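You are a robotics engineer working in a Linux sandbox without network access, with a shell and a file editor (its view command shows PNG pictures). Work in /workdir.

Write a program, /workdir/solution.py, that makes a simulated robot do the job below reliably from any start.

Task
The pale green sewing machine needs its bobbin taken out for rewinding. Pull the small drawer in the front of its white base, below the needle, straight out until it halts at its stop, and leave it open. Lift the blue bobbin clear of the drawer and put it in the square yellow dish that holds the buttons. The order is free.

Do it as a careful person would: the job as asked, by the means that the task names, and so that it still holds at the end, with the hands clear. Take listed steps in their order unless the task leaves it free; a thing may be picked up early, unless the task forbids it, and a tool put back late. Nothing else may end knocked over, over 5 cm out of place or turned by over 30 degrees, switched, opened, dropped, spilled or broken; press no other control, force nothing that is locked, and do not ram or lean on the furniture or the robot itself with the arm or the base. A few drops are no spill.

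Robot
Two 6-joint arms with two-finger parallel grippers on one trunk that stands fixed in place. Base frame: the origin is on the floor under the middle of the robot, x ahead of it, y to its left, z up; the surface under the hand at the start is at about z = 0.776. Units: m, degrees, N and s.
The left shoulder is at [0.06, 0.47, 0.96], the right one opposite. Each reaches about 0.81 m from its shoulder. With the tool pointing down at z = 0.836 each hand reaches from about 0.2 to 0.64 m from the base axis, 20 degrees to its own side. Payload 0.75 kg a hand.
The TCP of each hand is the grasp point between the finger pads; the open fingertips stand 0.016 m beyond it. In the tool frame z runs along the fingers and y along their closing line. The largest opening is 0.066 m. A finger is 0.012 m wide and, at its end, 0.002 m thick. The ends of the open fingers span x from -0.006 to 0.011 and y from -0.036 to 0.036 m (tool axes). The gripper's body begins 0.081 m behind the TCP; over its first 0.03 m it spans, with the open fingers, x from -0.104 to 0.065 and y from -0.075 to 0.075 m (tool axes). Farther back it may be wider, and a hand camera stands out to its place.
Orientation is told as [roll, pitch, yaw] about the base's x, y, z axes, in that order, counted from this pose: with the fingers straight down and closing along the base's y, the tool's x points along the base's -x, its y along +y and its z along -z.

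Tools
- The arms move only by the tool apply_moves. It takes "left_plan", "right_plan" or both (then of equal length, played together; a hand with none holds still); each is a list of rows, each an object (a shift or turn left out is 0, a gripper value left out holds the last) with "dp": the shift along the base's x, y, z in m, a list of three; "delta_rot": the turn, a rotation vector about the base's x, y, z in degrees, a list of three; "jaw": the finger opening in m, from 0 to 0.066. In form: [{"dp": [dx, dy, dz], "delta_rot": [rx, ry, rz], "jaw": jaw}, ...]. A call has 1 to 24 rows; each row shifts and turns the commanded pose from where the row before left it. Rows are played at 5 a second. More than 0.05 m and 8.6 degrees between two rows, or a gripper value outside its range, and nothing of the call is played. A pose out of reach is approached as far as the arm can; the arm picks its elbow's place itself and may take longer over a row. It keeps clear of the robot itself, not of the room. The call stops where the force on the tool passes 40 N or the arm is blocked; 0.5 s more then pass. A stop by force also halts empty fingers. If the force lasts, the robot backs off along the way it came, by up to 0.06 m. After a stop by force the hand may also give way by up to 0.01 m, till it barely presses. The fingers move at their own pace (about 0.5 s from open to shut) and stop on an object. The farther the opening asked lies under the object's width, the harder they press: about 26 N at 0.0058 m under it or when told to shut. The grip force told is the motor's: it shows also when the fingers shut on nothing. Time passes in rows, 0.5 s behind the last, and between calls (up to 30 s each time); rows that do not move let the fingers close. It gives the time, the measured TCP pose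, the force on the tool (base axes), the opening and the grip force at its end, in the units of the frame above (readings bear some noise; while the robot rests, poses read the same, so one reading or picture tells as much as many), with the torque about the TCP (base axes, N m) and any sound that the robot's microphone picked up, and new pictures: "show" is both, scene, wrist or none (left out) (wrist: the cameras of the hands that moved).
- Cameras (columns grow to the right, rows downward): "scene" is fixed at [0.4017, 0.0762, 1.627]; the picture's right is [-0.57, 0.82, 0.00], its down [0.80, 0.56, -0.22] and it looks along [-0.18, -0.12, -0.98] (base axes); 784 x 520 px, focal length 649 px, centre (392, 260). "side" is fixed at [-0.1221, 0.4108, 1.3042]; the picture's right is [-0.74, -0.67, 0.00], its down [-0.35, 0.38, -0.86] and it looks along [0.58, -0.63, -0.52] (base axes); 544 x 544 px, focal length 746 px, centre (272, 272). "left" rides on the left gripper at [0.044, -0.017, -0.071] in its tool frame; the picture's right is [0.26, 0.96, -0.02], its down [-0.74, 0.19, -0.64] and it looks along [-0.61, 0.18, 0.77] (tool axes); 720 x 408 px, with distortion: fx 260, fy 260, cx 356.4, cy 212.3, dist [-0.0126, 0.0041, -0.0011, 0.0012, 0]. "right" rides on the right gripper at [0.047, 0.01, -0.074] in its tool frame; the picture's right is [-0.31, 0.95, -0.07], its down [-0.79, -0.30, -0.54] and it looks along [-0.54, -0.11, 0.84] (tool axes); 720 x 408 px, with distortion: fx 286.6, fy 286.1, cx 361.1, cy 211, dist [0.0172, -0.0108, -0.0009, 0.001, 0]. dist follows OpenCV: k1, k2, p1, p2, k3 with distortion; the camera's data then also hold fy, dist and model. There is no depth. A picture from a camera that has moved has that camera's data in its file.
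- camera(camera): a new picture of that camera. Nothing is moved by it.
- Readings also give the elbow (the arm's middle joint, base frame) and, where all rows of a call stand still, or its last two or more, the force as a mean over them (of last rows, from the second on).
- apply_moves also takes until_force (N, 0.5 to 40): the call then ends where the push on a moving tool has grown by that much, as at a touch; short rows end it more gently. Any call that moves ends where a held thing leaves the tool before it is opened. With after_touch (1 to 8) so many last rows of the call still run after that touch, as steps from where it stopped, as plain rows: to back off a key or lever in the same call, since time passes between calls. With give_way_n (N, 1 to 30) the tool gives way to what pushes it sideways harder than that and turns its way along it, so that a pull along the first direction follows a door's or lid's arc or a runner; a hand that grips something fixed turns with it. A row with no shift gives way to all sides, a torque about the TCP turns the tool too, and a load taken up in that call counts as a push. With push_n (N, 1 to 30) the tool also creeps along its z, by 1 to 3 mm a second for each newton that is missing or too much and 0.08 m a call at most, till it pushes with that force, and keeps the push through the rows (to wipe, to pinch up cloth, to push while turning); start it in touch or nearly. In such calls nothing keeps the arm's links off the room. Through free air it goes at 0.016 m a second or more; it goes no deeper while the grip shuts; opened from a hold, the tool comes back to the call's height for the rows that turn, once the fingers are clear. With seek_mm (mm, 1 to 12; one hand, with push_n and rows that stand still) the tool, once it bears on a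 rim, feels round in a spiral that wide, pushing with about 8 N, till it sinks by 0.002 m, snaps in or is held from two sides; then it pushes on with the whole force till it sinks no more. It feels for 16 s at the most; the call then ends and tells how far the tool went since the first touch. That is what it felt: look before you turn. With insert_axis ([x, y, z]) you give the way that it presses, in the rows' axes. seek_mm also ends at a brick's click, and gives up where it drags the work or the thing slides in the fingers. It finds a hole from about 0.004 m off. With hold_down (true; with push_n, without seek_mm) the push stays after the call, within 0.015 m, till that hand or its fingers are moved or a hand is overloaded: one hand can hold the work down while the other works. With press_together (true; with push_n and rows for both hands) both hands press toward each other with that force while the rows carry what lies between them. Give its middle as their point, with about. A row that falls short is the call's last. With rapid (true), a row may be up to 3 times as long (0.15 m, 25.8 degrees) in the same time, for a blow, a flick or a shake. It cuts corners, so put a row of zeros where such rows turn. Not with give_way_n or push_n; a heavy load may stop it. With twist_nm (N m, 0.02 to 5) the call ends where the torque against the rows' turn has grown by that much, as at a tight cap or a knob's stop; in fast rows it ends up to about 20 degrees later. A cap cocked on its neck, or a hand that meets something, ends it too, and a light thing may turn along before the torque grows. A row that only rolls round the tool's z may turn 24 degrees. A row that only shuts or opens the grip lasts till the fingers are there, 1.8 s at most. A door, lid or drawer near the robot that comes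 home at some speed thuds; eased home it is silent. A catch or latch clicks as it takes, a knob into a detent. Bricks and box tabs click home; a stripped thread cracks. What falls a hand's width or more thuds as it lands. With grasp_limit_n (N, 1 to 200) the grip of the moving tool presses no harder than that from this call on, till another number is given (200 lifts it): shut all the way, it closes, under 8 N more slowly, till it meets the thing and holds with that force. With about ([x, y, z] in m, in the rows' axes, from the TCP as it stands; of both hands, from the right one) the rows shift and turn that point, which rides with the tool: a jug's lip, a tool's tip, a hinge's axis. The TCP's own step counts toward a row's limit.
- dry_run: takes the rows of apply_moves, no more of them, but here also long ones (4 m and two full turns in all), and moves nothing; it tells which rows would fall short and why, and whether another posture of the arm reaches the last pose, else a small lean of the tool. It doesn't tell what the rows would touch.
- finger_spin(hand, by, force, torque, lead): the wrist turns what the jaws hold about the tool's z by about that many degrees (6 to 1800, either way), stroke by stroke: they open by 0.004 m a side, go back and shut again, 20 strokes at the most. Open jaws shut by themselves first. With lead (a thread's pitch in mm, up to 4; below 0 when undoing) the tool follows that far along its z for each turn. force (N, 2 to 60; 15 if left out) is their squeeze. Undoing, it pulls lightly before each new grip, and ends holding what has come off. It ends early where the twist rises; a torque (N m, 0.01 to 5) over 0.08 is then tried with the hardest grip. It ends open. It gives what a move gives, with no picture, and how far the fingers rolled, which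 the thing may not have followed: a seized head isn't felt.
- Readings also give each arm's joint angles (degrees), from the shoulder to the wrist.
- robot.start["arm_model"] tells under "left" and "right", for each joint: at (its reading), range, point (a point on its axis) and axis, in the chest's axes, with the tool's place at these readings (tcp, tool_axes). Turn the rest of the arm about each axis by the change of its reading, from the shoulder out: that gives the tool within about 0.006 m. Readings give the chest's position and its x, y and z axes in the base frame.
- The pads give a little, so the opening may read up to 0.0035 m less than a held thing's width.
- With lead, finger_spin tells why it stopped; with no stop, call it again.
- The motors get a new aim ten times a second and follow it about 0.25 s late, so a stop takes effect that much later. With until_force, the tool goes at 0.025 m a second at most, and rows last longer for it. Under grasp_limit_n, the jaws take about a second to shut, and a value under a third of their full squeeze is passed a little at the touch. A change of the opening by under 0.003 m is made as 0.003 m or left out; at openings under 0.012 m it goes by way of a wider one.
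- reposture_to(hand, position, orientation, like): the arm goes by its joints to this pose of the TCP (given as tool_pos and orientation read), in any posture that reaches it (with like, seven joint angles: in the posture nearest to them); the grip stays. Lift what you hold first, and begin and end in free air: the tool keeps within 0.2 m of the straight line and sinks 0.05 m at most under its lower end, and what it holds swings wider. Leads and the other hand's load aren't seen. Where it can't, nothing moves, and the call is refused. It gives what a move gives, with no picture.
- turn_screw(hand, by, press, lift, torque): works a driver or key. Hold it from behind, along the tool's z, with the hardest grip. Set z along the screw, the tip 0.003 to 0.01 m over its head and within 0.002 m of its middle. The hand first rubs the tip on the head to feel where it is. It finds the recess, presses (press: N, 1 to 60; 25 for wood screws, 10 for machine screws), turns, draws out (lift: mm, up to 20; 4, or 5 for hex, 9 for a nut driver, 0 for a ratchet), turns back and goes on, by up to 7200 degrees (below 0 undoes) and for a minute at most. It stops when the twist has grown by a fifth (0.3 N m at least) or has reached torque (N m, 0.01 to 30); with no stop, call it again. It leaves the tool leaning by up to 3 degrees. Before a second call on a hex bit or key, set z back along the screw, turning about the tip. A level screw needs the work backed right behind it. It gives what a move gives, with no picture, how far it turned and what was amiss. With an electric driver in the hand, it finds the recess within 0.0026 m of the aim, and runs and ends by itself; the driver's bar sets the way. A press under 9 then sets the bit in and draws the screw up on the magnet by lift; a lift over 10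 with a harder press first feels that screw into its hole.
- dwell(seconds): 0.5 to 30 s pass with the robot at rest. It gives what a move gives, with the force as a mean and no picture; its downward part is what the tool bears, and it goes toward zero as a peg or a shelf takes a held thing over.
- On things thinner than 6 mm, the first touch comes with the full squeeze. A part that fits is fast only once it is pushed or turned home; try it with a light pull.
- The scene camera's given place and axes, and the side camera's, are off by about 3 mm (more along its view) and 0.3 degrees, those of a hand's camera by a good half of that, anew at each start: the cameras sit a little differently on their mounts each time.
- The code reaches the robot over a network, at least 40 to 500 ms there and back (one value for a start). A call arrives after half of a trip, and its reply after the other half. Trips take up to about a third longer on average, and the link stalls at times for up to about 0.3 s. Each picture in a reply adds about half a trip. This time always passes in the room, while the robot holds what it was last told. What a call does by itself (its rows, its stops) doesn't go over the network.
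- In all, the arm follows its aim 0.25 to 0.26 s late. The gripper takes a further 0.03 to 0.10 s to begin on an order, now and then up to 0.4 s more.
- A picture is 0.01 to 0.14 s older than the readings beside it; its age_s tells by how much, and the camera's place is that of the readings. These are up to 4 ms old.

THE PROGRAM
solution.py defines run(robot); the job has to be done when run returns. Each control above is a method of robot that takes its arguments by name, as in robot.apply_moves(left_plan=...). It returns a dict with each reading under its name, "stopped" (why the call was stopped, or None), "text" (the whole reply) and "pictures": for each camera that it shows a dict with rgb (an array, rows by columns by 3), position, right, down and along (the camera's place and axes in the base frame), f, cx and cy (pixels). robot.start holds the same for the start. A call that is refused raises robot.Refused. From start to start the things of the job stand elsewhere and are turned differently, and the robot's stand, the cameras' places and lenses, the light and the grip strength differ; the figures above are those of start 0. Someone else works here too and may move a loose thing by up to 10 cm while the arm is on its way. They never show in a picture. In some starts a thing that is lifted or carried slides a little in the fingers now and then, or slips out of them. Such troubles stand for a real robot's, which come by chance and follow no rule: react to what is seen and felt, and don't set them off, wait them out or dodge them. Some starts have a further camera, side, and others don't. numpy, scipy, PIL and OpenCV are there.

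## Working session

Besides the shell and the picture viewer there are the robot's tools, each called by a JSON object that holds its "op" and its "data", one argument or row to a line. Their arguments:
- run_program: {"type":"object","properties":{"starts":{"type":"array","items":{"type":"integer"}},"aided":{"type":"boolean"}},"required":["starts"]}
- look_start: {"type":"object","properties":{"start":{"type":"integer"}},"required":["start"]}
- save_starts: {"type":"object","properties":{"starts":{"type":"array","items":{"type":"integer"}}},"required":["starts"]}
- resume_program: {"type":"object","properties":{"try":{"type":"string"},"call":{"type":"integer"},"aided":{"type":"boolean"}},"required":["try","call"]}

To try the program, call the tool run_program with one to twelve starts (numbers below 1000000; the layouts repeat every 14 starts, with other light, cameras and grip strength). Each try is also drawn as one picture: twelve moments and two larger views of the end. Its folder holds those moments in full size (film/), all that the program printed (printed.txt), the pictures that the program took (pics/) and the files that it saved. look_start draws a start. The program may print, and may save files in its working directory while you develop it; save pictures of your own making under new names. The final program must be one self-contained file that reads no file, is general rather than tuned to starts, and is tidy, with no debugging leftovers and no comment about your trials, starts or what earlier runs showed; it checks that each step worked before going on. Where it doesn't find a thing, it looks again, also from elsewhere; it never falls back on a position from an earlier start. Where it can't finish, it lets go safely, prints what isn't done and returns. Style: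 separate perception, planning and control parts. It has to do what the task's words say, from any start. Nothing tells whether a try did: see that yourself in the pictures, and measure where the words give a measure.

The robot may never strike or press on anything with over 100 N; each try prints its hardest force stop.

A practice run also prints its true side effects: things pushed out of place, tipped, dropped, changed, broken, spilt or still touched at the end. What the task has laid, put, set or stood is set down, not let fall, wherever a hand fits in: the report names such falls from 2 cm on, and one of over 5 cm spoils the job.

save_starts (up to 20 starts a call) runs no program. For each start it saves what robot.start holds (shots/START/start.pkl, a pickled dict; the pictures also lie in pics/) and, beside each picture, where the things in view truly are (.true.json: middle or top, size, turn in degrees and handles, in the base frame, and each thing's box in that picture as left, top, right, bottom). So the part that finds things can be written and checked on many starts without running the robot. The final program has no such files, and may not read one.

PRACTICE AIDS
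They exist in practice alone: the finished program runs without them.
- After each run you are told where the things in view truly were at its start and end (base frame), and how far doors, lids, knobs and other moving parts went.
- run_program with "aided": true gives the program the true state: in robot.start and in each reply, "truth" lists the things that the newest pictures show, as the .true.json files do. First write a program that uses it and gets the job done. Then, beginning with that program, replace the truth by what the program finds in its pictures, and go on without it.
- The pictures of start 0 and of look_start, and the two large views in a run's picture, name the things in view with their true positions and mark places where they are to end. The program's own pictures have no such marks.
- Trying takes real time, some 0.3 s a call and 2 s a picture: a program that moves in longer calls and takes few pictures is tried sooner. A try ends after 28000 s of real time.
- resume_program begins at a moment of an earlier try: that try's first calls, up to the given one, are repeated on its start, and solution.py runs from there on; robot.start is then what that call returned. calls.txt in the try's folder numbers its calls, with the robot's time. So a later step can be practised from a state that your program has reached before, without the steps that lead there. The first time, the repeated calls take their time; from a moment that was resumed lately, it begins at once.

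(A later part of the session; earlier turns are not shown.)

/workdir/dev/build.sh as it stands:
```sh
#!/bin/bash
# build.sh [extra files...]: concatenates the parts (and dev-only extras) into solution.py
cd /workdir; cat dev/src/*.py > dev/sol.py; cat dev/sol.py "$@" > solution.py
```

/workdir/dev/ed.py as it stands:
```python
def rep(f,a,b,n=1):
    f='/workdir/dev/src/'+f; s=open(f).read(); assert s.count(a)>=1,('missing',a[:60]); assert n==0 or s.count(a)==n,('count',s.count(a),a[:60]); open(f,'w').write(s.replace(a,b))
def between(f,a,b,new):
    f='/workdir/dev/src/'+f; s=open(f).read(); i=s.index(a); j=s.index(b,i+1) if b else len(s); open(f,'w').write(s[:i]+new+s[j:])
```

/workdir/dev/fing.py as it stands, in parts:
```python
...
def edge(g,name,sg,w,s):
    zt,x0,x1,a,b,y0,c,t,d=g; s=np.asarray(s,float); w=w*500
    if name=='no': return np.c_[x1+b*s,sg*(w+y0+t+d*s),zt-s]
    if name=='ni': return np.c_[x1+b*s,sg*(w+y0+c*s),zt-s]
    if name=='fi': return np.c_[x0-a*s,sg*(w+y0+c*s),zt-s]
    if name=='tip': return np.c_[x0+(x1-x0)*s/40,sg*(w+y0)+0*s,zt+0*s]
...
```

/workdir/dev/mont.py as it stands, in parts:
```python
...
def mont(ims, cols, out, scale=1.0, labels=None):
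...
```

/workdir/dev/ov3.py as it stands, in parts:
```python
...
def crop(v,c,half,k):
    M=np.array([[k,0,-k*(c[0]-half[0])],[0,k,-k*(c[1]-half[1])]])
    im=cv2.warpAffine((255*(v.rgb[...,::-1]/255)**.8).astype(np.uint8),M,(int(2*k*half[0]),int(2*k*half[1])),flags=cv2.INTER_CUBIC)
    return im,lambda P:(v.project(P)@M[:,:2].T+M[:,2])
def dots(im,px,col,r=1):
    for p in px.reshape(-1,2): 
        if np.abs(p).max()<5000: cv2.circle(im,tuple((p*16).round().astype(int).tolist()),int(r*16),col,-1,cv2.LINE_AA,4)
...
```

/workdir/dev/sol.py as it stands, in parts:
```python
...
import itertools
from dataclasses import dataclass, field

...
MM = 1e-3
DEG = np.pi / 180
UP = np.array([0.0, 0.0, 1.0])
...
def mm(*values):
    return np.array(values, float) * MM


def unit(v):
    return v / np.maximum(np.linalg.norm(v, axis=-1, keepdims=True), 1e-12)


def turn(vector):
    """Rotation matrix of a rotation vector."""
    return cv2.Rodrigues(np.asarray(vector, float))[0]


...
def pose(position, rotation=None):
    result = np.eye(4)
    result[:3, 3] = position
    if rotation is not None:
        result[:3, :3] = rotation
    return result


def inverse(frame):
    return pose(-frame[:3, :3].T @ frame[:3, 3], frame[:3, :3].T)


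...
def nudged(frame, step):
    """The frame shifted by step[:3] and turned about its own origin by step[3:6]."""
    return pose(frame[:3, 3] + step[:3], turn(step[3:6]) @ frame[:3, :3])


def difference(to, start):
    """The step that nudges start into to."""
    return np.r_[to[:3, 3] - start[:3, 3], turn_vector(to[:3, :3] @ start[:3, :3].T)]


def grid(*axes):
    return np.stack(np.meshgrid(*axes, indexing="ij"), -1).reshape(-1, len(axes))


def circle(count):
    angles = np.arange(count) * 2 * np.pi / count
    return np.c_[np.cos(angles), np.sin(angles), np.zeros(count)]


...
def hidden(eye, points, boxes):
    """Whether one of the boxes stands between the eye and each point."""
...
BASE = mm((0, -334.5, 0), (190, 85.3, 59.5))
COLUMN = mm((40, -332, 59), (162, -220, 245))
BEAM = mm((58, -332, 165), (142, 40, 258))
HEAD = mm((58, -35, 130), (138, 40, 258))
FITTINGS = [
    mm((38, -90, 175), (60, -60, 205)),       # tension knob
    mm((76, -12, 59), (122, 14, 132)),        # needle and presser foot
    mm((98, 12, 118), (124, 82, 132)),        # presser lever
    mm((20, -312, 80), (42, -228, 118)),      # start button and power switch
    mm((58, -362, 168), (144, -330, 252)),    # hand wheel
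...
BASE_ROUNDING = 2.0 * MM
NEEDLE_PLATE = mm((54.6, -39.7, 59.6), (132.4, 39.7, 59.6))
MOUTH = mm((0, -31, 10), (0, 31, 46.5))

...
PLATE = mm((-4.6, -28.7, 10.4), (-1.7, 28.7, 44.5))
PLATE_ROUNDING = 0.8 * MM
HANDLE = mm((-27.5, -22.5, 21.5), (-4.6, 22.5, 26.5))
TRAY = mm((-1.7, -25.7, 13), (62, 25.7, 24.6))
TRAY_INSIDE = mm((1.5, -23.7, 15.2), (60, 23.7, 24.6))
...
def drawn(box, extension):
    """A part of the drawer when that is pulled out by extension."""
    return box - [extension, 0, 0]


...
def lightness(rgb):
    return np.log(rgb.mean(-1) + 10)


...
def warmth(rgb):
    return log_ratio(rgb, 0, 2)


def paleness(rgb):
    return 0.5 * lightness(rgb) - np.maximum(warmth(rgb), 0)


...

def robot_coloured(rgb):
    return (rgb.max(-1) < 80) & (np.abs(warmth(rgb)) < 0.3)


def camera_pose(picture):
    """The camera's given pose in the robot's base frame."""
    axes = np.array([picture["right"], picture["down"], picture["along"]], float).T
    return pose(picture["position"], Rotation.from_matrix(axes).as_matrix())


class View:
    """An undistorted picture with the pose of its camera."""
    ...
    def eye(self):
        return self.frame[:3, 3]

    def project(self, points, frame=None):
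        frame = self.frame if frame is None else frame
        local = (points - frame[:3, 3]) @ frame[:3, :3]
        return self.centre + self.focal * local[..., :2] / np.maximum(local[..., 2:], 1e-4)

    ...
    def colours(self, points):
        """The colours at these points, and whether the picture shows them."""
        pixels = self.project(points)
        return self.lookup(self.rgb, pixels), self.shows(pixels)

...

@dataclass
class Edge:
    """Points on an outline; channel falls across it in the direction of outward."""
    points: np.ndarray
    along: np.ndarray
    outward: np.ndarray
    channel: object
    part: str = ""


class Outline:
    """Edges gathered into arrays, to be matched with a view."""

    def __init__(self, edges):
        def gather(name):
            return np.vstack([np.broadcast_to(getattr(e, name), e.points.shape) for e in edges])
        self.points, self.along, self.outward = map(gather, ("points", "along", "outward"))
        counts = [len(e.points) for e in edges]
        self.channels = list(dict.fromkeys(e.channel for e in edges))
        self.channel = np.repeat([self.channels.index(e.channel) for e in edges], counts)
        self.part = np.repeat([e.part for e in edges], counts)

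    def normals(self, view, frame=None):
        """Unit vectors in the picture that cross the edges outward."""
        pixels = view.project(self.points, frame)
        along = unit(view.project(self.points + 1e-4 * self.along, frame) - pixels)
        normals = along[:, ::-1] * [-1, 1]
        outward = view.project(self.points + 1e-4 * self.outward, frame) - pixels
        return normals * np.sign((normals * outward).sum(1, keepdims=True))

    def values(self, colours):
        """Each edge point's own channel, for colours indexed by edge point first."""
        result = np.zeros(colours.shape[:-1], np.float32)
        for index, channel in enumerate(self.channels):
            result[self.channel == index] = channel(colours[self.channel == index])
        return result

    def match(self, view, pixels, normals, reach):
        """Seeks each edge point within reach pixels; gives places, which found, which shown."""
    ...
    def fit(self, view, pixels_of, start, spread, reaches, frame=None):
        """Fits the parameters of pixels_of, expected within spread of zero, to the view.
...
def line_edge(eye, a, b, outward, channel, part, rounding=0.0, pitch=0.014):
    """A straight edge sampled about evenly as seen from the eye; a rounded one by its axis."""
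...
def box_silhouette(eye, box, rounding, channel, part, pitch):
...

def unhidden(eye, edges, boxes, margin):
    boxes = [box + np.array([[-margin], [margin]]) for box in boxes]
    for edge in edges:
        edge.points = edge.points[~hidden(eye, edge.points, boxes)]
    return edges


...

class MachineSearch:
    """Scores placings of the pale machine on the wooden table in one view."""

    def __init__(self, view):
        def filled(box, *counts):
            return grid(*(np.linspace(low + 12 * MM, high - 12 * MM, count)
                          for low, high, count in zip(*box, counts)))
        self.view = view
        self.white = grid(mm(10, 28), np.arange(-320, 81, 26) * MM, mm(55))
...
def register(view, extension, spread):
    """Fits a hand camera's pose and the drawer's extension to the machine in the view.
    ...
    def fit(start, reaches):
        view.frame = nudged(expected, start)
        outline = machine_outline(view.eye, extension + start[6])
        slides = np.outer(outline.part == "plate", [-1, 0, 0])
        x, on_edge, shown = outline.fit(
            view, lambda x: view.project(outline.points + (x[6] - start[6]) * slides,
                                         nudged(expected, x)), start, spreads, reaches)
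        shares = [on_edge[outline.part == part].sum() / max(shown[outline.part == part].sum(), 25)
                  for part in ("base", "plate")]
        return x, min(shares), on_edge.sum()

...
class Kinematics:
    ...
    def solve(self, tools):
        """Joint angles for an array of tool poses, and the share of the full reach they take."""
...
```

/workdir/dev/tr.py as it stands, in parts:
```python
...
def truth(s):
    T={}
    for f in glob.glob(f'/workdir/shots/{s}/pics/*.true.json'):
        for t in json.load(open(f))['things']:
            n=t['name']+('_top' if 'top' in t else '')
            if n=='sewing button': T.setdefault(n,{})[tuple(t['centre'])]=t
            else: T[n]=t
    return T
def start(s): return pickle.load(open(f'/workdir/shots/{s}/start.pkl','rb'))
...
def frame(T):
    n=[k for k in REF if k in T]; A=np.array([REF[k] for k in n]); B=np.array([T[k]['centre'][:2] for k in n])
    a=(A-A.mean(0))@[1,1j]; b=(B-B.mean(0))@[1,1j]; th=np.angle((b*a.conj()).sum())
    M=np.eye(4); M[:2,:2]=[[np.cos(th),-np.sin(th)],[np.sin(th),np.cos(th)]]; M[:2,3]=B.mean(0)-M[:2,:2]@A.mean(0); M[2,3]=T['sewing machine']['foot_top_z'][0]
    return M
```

View /workdir/dev/a.png

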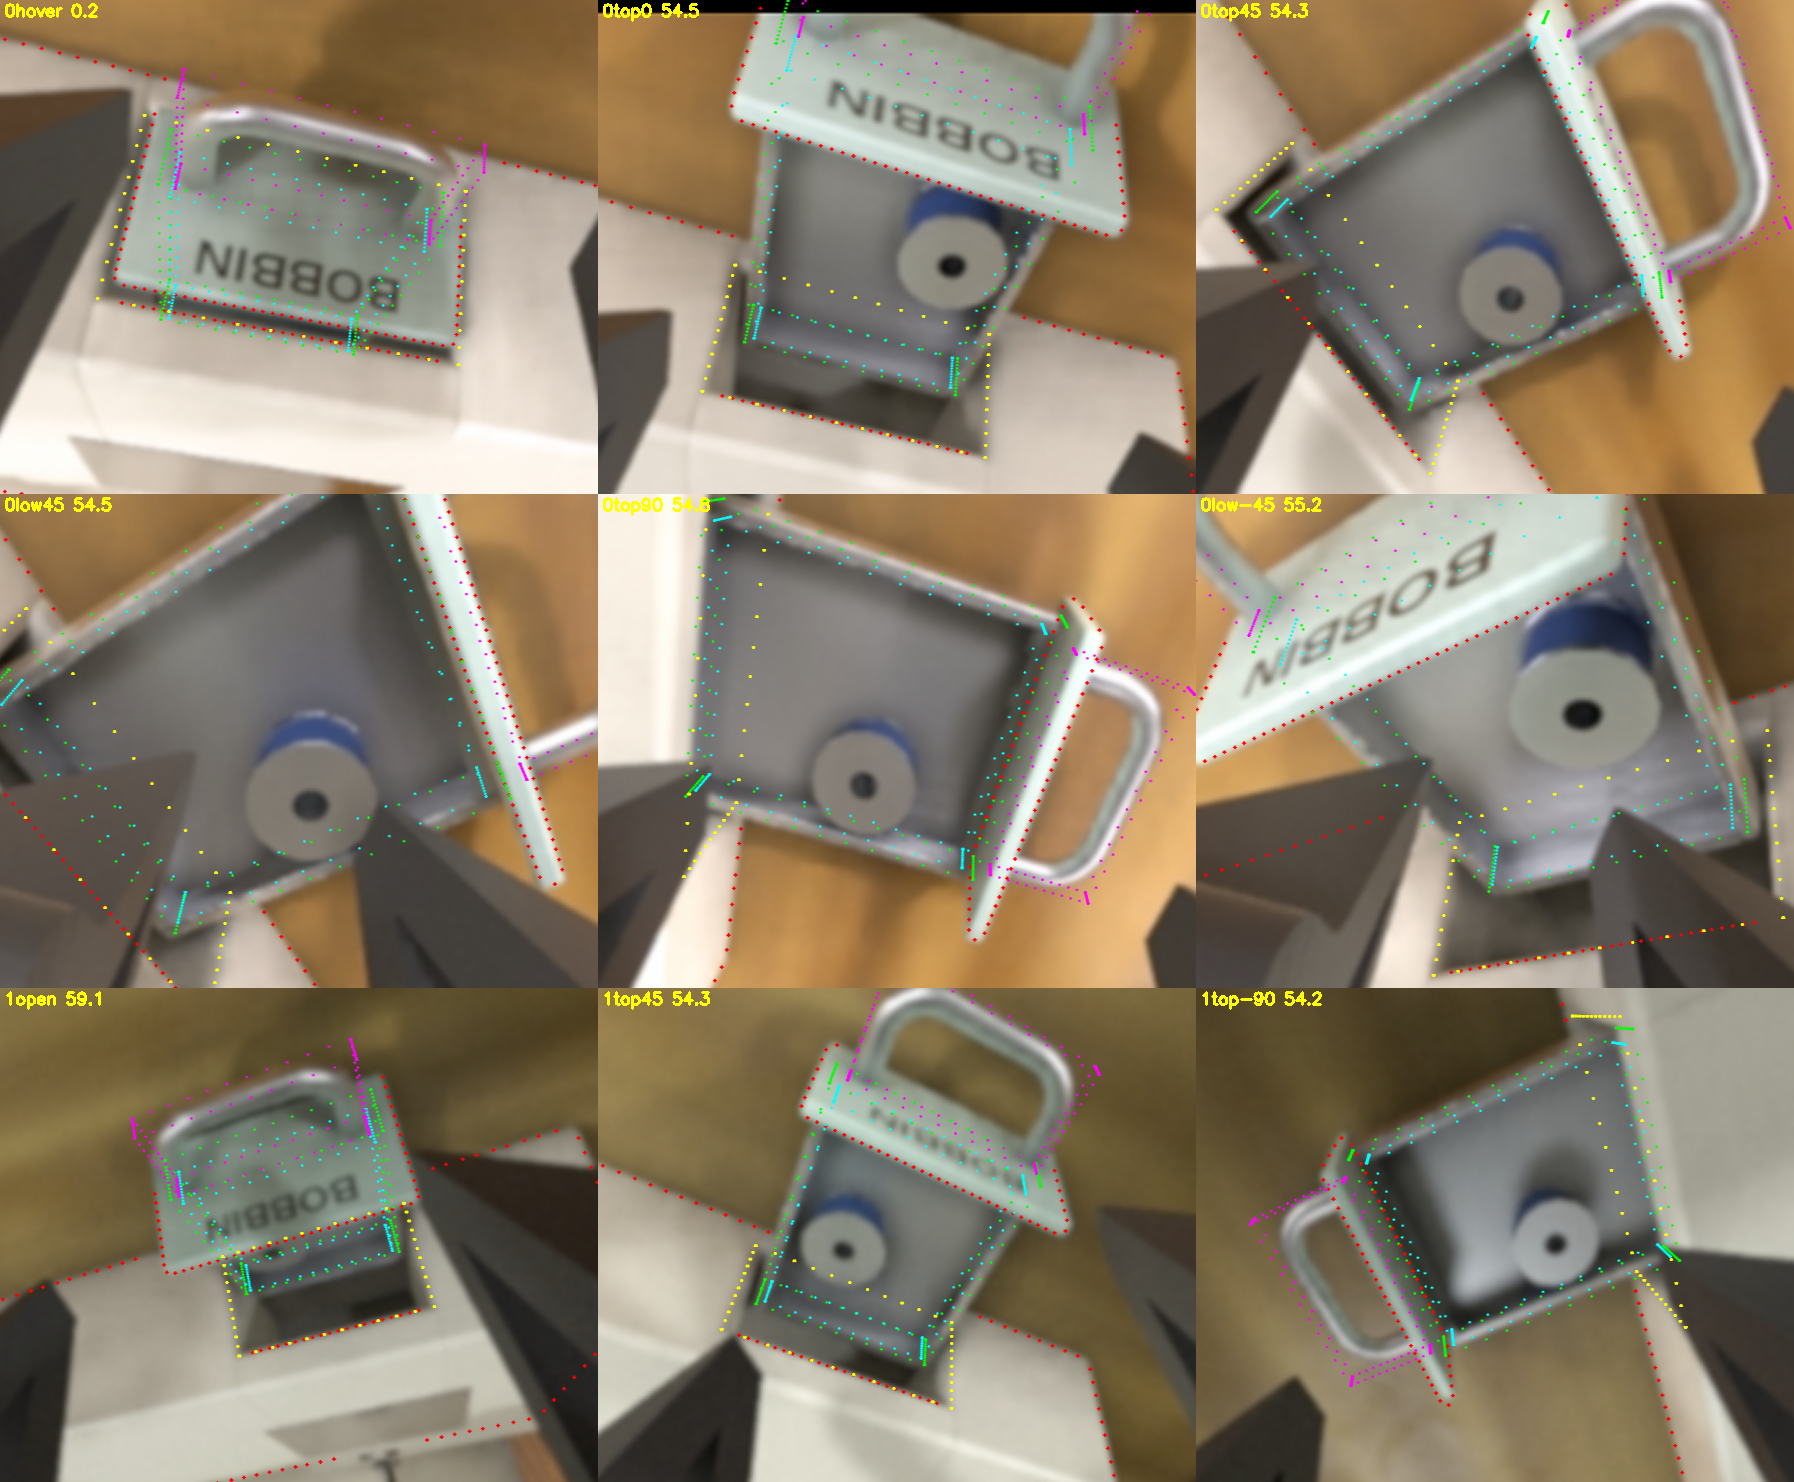

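```bash
cd /workdir; python3 - <<'E'
import sys; sys.path.insert(0,'dev')
from ed import *
rep('00_head.py','from dataclasses import dataclass, field','from dataclasses import dataclass')
rep('00_head.py','NEEDLE_PLATE = mm((54.6, -39.7, 59.6), (132.4, 39.7, 59.6))\n','')
rep('00_head.py','TRAY = mm(','HANDLE_BEND = 8 * MM\nTRAY = mm(')
between('10_view.py','def robot_coloured','def camera_pose','')
rep('10_view.py','''def paleness(rgb):
    return 0.5 * lightness(rgb) - np.maximum(warmth(rgb), 0)
''','''def greyness(rgb):
    return -np.maximum(warmth(rgb), 0)


def paleness(rgb):
    return 0.5 * lightness(rgb) + greyness(rgb)
''')
between('20_machine.py','def unhidden','class MachineSearch','''def handle_silhouette(eye, box):
    """Both sides of the bent wire that fills the box."""
    radius = (box[1, 2] - box[0, 2]) / 2
    corner = np.array([box[0, 0] + radius, box[1, 1] - radius, box[:, 2].mean()])
    bend = corner + HANDLE_BEND * (circle(16)[4:9] + [1, -1, 0])
    half = np.vstack([np.linspace([box[1, 0], *corner[1:]], bend[0], 8)[2:-1], bend,
                      np.linspace(bend[-1], corner * [1, 0, 1], 7)[1:-1]])
    wire = np.vstack([half, half[::-1] * [1, -1, 1]])
    along = unit(np.gradient(wire, axis=0))
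    across = unit(np.cross(along, wire - eye))
    return [Edge(wire + side * radius * across, along, side * across, paleness, "handle")
            for side in (-1, 1)]


def unhidden(eye, edges, boxes, margin, against_table=False):
    """The edges without the points behind a box, and if asked also those in front of one."""
    boxes = [box + np.array([[-margin], [margin]]) for box in boxes]
    depth = 3.0 if against_table else 1.0
    return [edge.only(~hidden(eye, eye + depth * (edge.points - eye), boxes)) for edge in edges]


def machine_outline(eye, extension, pitch=0.014):
    """The edges of the base and of the drawer that can be seen from the eye."""
    plate, handle, tray = (drawn(box, extension) for box in (PLATE, HANDLE, TRAY))
    margin = 0.012 * np.linalg.norm(eye)
    edges = unhidden(eye, box_silhouette(eye, BASE, BASE_ROUNDING, paleness, "base", pitch * 1.5),
                     [COLUMN, BEAM, HEAD, *FITTINGS, plate, handle, tray], margin)
    edges += unhidden(eye, box_silhouette(eye, plate, PLATE_ROUNDING, greenness, "plate", pitch),
                      [handle, BASE + [[2 * margin], [0]], HEAD], margin)
    if -eye[0] > 0.3 * eye[2]:
        lintel = line_edge(eye, MOUTH[1] * [1, -0.9, 1], MOUTH[1] * [1, 0.9, 1], -UP, lightness,
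                           "base", pitch=pitch)
        edges += unhidden(eye, [lintel], [plate], 0.8 * margin)
    if np.linalg.norm(eye) < 0.3:
        rims = [line_edge(eye, np.array([tray[0, 0], y, tray[1, 2]]),
                          np.array([tray[1, 0], y, tray[1, 2]]), np.array([0, y, 0]), greyness,
                          "tray", pitch=pitch) for y in tray[:, 1]]
        edges += unhidden(eye, rims + handle_silhouette(eye, handle), [BASE, plate], margin,
                          against_table=True)
    return Outline(edges)


''')
between('10_view.py','@dataclass\nclass Edge','        counts = [len','''@dataclass
class Edge:
    """Points on an outline; channel falls across it in the direction of outward."""
    points: np.ndarray
    along: np.ndarray
    outward: np.ndarray
    channel: object
    part: str = ""

    def __post_init__(self):
        self.points, self.along, self.outward = np.broadcast_arrays(
            self.points, self.along, self.outward)

    def only(self, kept):
        return Edge(self.points[kept], self.along[kept], self.outward[kept], self.channel, self.part)


class Outline:
    """Edges gathered into arrays, to be matched with a view."""

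    def __init__(self, edges):
        self.points, self.along, self.outward = (
            np.vstack([getattr(e, name) for e in edges]) for name in ("points", "along", "outward"))
''')
rep('20_machine.py','slides = np.outer(outline.part == "plate", [-1, 0, 0])','slides = np.outer(outline.part != "base", [-1, 0, 0])')
E
dev/build.sh; cat > dev/ba2.py <<'E'
import pickle,sys,glob
sys.path.insert(0,'/workdir/dev')
import sol; from sol import *
from scipy.optimize import minimize
np.set_printoptions(suppress=True,precision=2,linewidth=200)
V=[]
for f in sys.argv[1:]:
    for l in pickle.load(open(f,'rb'))[0]:
        if l['e'] is None or not(abs(l['e'])<.003 or abs(l['e']-.055)<.005): continue
        v=View(l['pic'],l['frame']); v.free=l['free'].astype(np.float32); V.append((v,0. if l['e']<.02 else .055))
names='px0 px1 py pz0 pz1 ty tz hx hy hz0 hz1 hb mz bz by'.split()
def setp(p):
    p=dict(zip(names,p))
    sol.PLATE[:]=mm((p['px0'],-p['py'],p['pz0']),(p['px1'],p['py'],p['pz1']))
    sol.TRAY[:,1]=mm(-p['ty'],p['ty']); sol.TRAY[1,2]=p['tz']*MM
    sol.HANDLE[:]=mm((p['hx'],-p['hy'],p['hz0']),(p['px0'],p['hy'],p['hz1'])); sol.HANDLE_BEND=p['hb']*MM
    sol.MOUTH[1,2]=p['mz']*MM; sol.BASE[1,2]=p['bz']*MM; sol.BASE[1,1]=p['by']*MM
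p=np.array([PLATE[0,0],PLATE[1,0],PLATE[1,1],PLATE[0,2],PLATE[1,2],TRAY[1,1],TRAY[1,2],HANDLE[0,0],HANDLE[1,1],HANDLE[0,2],HANDLE[1,2],HANDLE_BEND,MOUTH[1,2],BASE[1,2],BASE[1,1]])/MM
p0=p.copy()
for it in range(6):
    H=np.eye(len(p))*.5; g=-(p-p0)*.5; res=[]
    for v,e in V:
        setp(p); o=machine_outline(v.eye,e); F=v.frame
        x,on,sh=o.fit(v,lambda x:v.project(o.points,nudged(F,x)),np.zeros(6),np.r_[mm(9,9,9),[4*DEG]*3],(5,4,3)); v.frame=F=nudged(F,x)
        o=machine_outline(v.eye,e); px=v.project(o.points); n=o.normals(v); pl,found,sh=o.match(v,px,n,3.5)
        r=((pl-px)*n).sum(1); w=(found&sh)/(1+(r/1.2)**2)**2
        Jc=np.stack([((v.project(o.points,nudged(F,a*1e-5))-px)*n).sum(1)/1e-5 for a in np.eye(6)],1)
        Jp=[]
        for a in np.eye(len(p)):
            setp(p+a*1e-3); o2=machine_outline(v.eye,e)
            i=np.linalg.norm(o.points[:,None]-o2.points,axis=2).argmin(1); d=((v.project(o2.points[i])-px)*n).sum(1)/1e-3
            Jp.append(np.where(np.abs(d)<10,d,0))
        Jp=np.array(Jp).T; A=np.linalg.inv(Jc.T@(Jc*w[:,None])+np.eye(6)*100); B=Jp.T@(Jc*w[:,None])
        H+=Jp.T@(Jp*w[:,None])-B@A@B.T; g+=Jp.T@(w*r)-B@A@(Jc.T@(w*r))
        res+=[(k,rr) for k,rr,f in zip(o.part,np.where(found,r,9),sh) if f]
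    p=p+np.linalg.solve(H,g)
    print({k:'%.2f %.2f'%(np.mean([abs(r)<1.2 for kk,r in res if kk==k]),np.median([abs(r) for kk,r in res if kk==k])) for k in('base','plate','tray','handle')})
print(' '.join('%s %.2f(%.2f)'%t for t in zip(names,p,np.sqrt(np.diag(np.linalg.inv(H))))))
E
time python3 dev/ba2.py runs/006_start*/data.pkl;  python3 dev/ba2.py runs/006_start0/data.pkl | tail -1;  python3 dev/ba2.py runs/006_start1/data.pkl | tail -1
```

```text
{'base': '0.87 0.21', 'plate': '0.83 0.24', 'tray': '0.46 1.94', 'handle': '0.52 1.09'}
{'base': '0.89 0.17', 'plate': '0.86 0.23', 'tray': '0.48 1.90', 'handle': '0.78 0.46'}
{'base': '0.89 0.15', 'plate': '0.87 0.20', 'tray': '0.76 0.35', 'handle': '0.87 0.32'}
{'base': '0.89 0.15', 'plate': '0.88 0.19', 'tray': '0.98 0.27', 'handle': '0.92 0.31'}
{'base': '0.89 0.15', 'plate': '0.88 0.18', 'tray': '1.00 0.18', 'handle': '0.94 0.30'}
{'base': '0.89 0.15', 'plate': '0.88 0.18', 'tray': '1.00 0.17', 'handle': '0.95 0.31'}
px0 -4.30(0.16) px1 -1.12(0.15) py 29.18(0.07) pz0 10.26(0.23) pz1 44.55(0.20) ty 27.16(0.07) tz 22.67(0.18) hx -26.35(0.21) hy 22.38(0.07) hz0 21.73(0.19) hz1 26.58(0.20) hb 10.07(0.14) mz 46.87(0.16) bz 59.37(0.18) by 85.19(0.24)
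px0 -4.60(0.26) px1 -1.51(0.25) py 29.17(0.11) pz0 10.51(0.45) pz1 45.01(0.31) ty 27.17(0.11) tz 23.06(0.27) hx -26.68(0.33) hy 22.44(0.11) hz0 22.13(0.29) hz1 27.03(0.30) hb 9.99(0.21) mz 47.03(0.24) bz 59.47(0.28) by 85.38(0.36)
px0 -4.24(0.21) px1 -0.96(0.19) py 29.27(0.11) pz0 10.06(0.31) pz1 44.28(0.27) ty 27.21(0.10) tz 22.48(0.25) hx -26.33(0.27) hy 22.37(0.11) hz0 21.50(0.26) hz1 26.34(0.27) hb 10.07(0.20) mz 46.84(0.22) bz 59.39(0.27) by 85.32(0.35)
real	0m22.427s
user	0m19.915s
sys	0m0.726s
```

```bash
cd /workdir; python3 - <<'E'
import sys; sys.path.insert(0,'dev')
from ed import *
between('00_head.py','MOUTH = ','BOBBIN_RADIUS','''MOUTH = mm((0, -31, 10), (0, 31, 46.9))

DRAWER_TRAVEL = 55 * MM
PLATE = mm((-4.3, -29.2, 10.3), (-1.1, 29.2, 44.5))
PLATE_ROUNDING = 0.8 * MM
HANDLE = mm((-26.4, -22.4, 21.7), (-4.3, 22.4, 26.6))
HANDLE_BEND = 10 * MM
TRAY = mm((-1.1, -27.2, 13), (62, 27.2, 22.7))
TRAY_INSIDE = mm((1.5, -24.7, 15.2), (60, 24.7, 22.7))

''')
import tr
T=tr.truth(0); print(T['sewing machine bobbin drawer']); print(T['fitted bobbin']); print(T['button saucer']); print(T['button saucer_top']); print(list(T['sewing button'].values())[0])
E
dev/build.sh; python3 dev/ba2.py runs/006_start*/data.pkl | tail -2
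cat > dev/t_reg.py <<'E'
import pickle,sys,time
sys.path.insert(0,'/workdir/dev')
from sol import *; from ov3 import *
np.set_printoptions(suppress=True,precision=1,linewidth=200)
ims=[];lab=[]
for f in sys.argv[1:]:
    for l in pickle.load(open(f,'rb'))[0]:
        v=View(l['pic'],l['exp']); v.free=l['free'].astype(np.float32); t=time.time()
        e=register(v,0 if l['e0']<.02 else .055,l['spread'])
        print(l['tag'],e and round(e*1000,1),'%.2f'%v.quality,difference(v.frame,l['frame'])/([MM]*3+[DEG]*3),'%.1fs'%(time.time()-t))
        if l['tag'] in('top90','low90','low-90'):
            e=e or .055
            im,P=crop(v,v.project(mm(-e*600,0,30)),(115,95),2.6); o=machine_outline(v.eye,e); dots(im,P(o.points),(0,0,255),1.3)
            for a,c in wire(drawn(TRAY_INSIDE,e)): dots(im,P(np.linspace(a,c,12)),(255,255,0),.8)
            ims.append(im)
mont(ims,3,'dev/a.png')
E
python3 dev/t_reg.py runs/006_start*/data.pkl
```

```text
{'name': 'sewing machine bobbin drawer', 'centre': [0.47, 0.084, 0.795], 'handles': [[0.427, 0.084, 0.8]], 'moves': 'slides', 'axis': [-1.0, 0.0, 0.0], 'now': 0.0, 'shut_open': [0.0, 0.055], 'box': [266, 129, 306, 167]}
{'name': 'fitted bobbin', 'centre': [0.478, 0.096, 0.796], 'size': [0.019, 0.019, 0.012], 'yaw': 30.0, 'tilt': 0, 'foot_top_z': [0.791, 0.802], 'box': [282, 161, 295, 165]}
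{'name': 'button saucer', 'centre': [0.369, -0.096, 0.786], 'size': [0.113, 0.113, 0.022], 'yaw': 180.0, 'tilt': 0, 'foot_top_z': [0.776, 0.797], 'box': [4, -1, 169, 97]}
{'name': 'button saucer', 'top': [0.369, -0.096, 0.779], 'size': [0.1, 0.1], 'yaw': 180.0}
{'name': 'sewing button', 'centre': [0.344, -0.119, 0.782], 'size': [0.02, 0.019, 0.004], 'yaw': 180.0, 'tilt': 0, 'foot_top_z': [0.78, 0.784]}
{'base': '0.88 0.15', 'plate': '0.88 0.18', 'tray': '1.00 0.16', 'handle': '0.95 0.31'}
px0 -4.17(0.16) px1 -0.96(0.15) py 29.15(0.07) pz0 10.18(0.23) pz1 44.33(0.20) ty 27.13(0.07) tz 22.53(0.18) hx -26.18(0.21) hy 22.35(0.07) hz0 21.58(0.19) hz1 26.43(0.20) hb 10.07(0.14) mz 46.78(0.16) bz 59.23(0.18) by 85.04(0.24)
far -0.0 0.89 [-1.1  1.   1.8 -0.3  0.2 -0.3] 0.1s
hover -0.2 0.88 [-0.8  0.7  1.1 -0.3  0.1 -0.3] 0.1s
in -0.3 0.63 [-0.6  0.1  0.7 -0.1  0.1 -0.2] 0.1s
held 54.6 0.82 [-2.5 -0.1  1.4 -0.2  0.2 -0.5] 0.1s
open 55.1 0.81 [-1.5  0.6  2.1 -0.3  0.2 -0.3] 0.1s
top0 55.0 0.90 [-0.3 -0.1  1.3 -0.1  0.2 -0.1] 0.1s
low0 55.1 0.93 [-0.7  0.   1.4 -0.2  0.2 -0.1] 0.1s
top45 54.7 1.00 [ 0.8 -1.3  0.2  0.3  0.3  0.2] 0.1s
low45 55.2 0.77 [ 0.2 -1.1  1.6 -0.1  0.3  0.1] 0.1s
top90 55.4 0.57 [ 0.2  0.   1.1 -0.3  0.1  0. ] 0.1s
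low90 None 0.16 [0. 0. 0. 0. 0. 0.] 0.1s
top-45 55.1 1.00 [ 0.4  1.2  1.1 -0.3  0.3 -0.3] 0.1s
low-45 55.2 0.74 [ 1.   1.4  0.7 -0.4  0.5 -0.4] 0.1s
top-90 55.1 0.98 [ 1.8 -0.1  0.2 -0.1  0.6 -0. ] 0.1s
low-90 None 0.49 [0. 0. 0. 0. 0. 0.] 0.1s
far 0.5 0.82 [-0.4  0.6  1.4 -0.1  0.2 -0.2] 0.1s
hover 1.0 0.73 [-0.1  1.1  1.2 -0.3  0.3 -0.3] 0.1s
in -0.9 0.72 [-5.2  2.1 -2.3 -0.7 -2.3 -1.1] 0.1s
held 54.8 0.62 [-0.1 -0.   0.6  0.1  0.1  0. ] 0.1s
open 59.1 0.77 [-1.3  3.3  1.5 -0.6  0.2 -1. ] 0.1s
top0 54.9 0.96 [ 0.  -0.5  1.   0.1  0.2  0.1] 0.1s
low0 55.1 0.87 [-0.8 -0.   1.4  0.1  0.2  0.1] 0.1s
top45 54.9 1.00 [ 0.  -0.5  0.9  0.   0.1  0. ] 0.1s
low45 55.0 0.96 [-0.2 -0.3  1.7 -0.1  0.4  0.1] 0.1s
top90 54.6 1.00 [ 0.2 -0.7  0.7  0.   0.1  0.1] 0.1s
low90 54.9 0.55 [ 0.1 -0.1  1.2 -0.2  0.2 -0. ] 0.1s
top-45 55.0 0.98 [ 0.4  0.3  0.8 -0.   0.2 -0.1] 0.1s
low-45 55.0 0.72 [-0.   1.7  0.9 -0.   0.2 -0.1] 0.1s
top-90 54.6 0.53 [ 5.3  7.8  1.6 -2.9  1.9 -0.5] 0.1s
low-90 55.2 0.52 [ 3.   6.1  4.3 -1.8  0.7 -0.1] 0.1s
far 0.5 0.78 [-8.5 10.4 -1.1 -2.1 -1.8 -2.7] 0.1s
hover -0.1 0.79 [-0.9  0.6  1.2 -0.2  0.2 -0.3] 0.1s
in 0.9 0.57 [-0.6  0.2  0.8 -0.2  0.1 -0.2] 0.1s
```

View /workdir/dev/a.png

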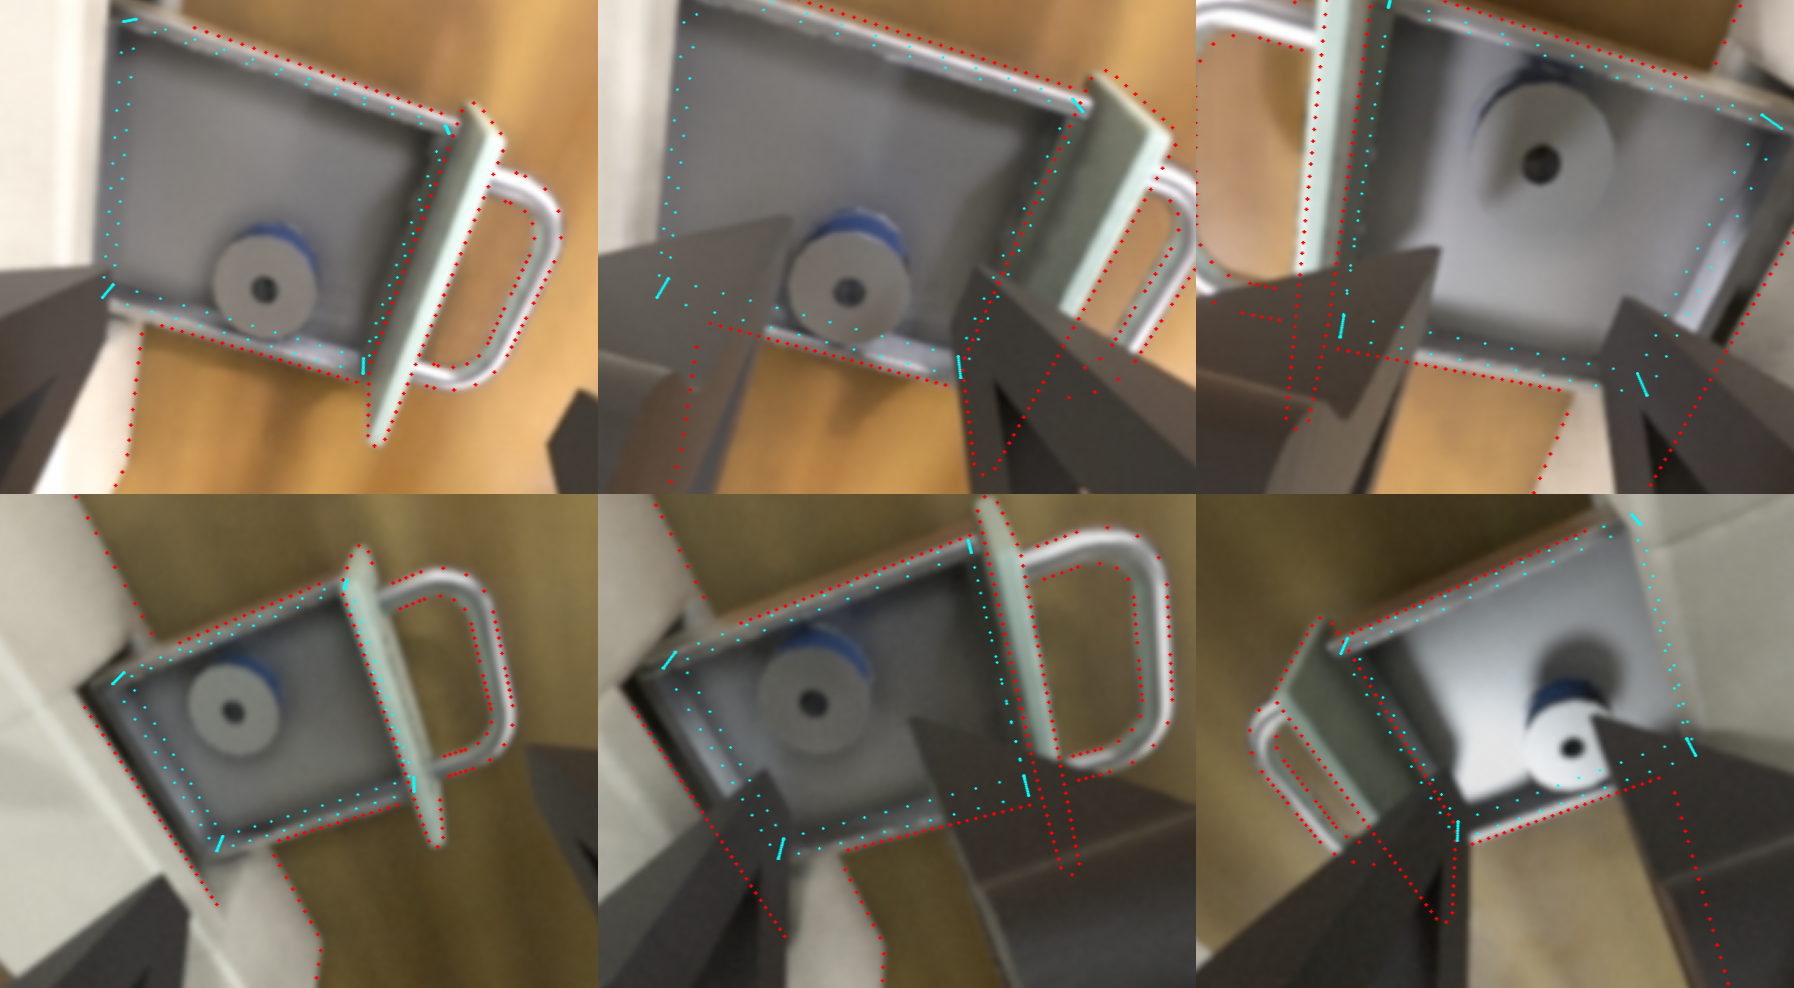

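```bash
cd /workdir; cat > dev/t_dcol.py <<'E'
import sys; sys.path.insert(0,'/workdir/dev')
from tr import truth,start,frame; from sol import *; from mont import mont
ims=[];R=[]
for s in range(60):
    T=truth(s); d=start(s); M=frame(T)
    if 'button saucer' not in T: continue
    c=np.array(T['button saucer']['centre']); F=pose([c[0],c[1],M[2,3]],turn(UP*np.radians(T['button saucer']['yaw'])))
    for cam in ('scene','side'):
        v=View(d['pictures'][cam],inverse(F)@camera_pose(d['pictures'][cam]))
        g=np.arange(-85,86)*MM; col,ok=v.colours(grid(g,g,[0.019])); im=col.reshape(171,171,3)
        if s<30: ims.append(im[...,::-1].astype(np.uint8))
mont(ims,10,'dev/a.png',1)
E
python3 dev/t_dcol.py
```

```text
(no output)
```

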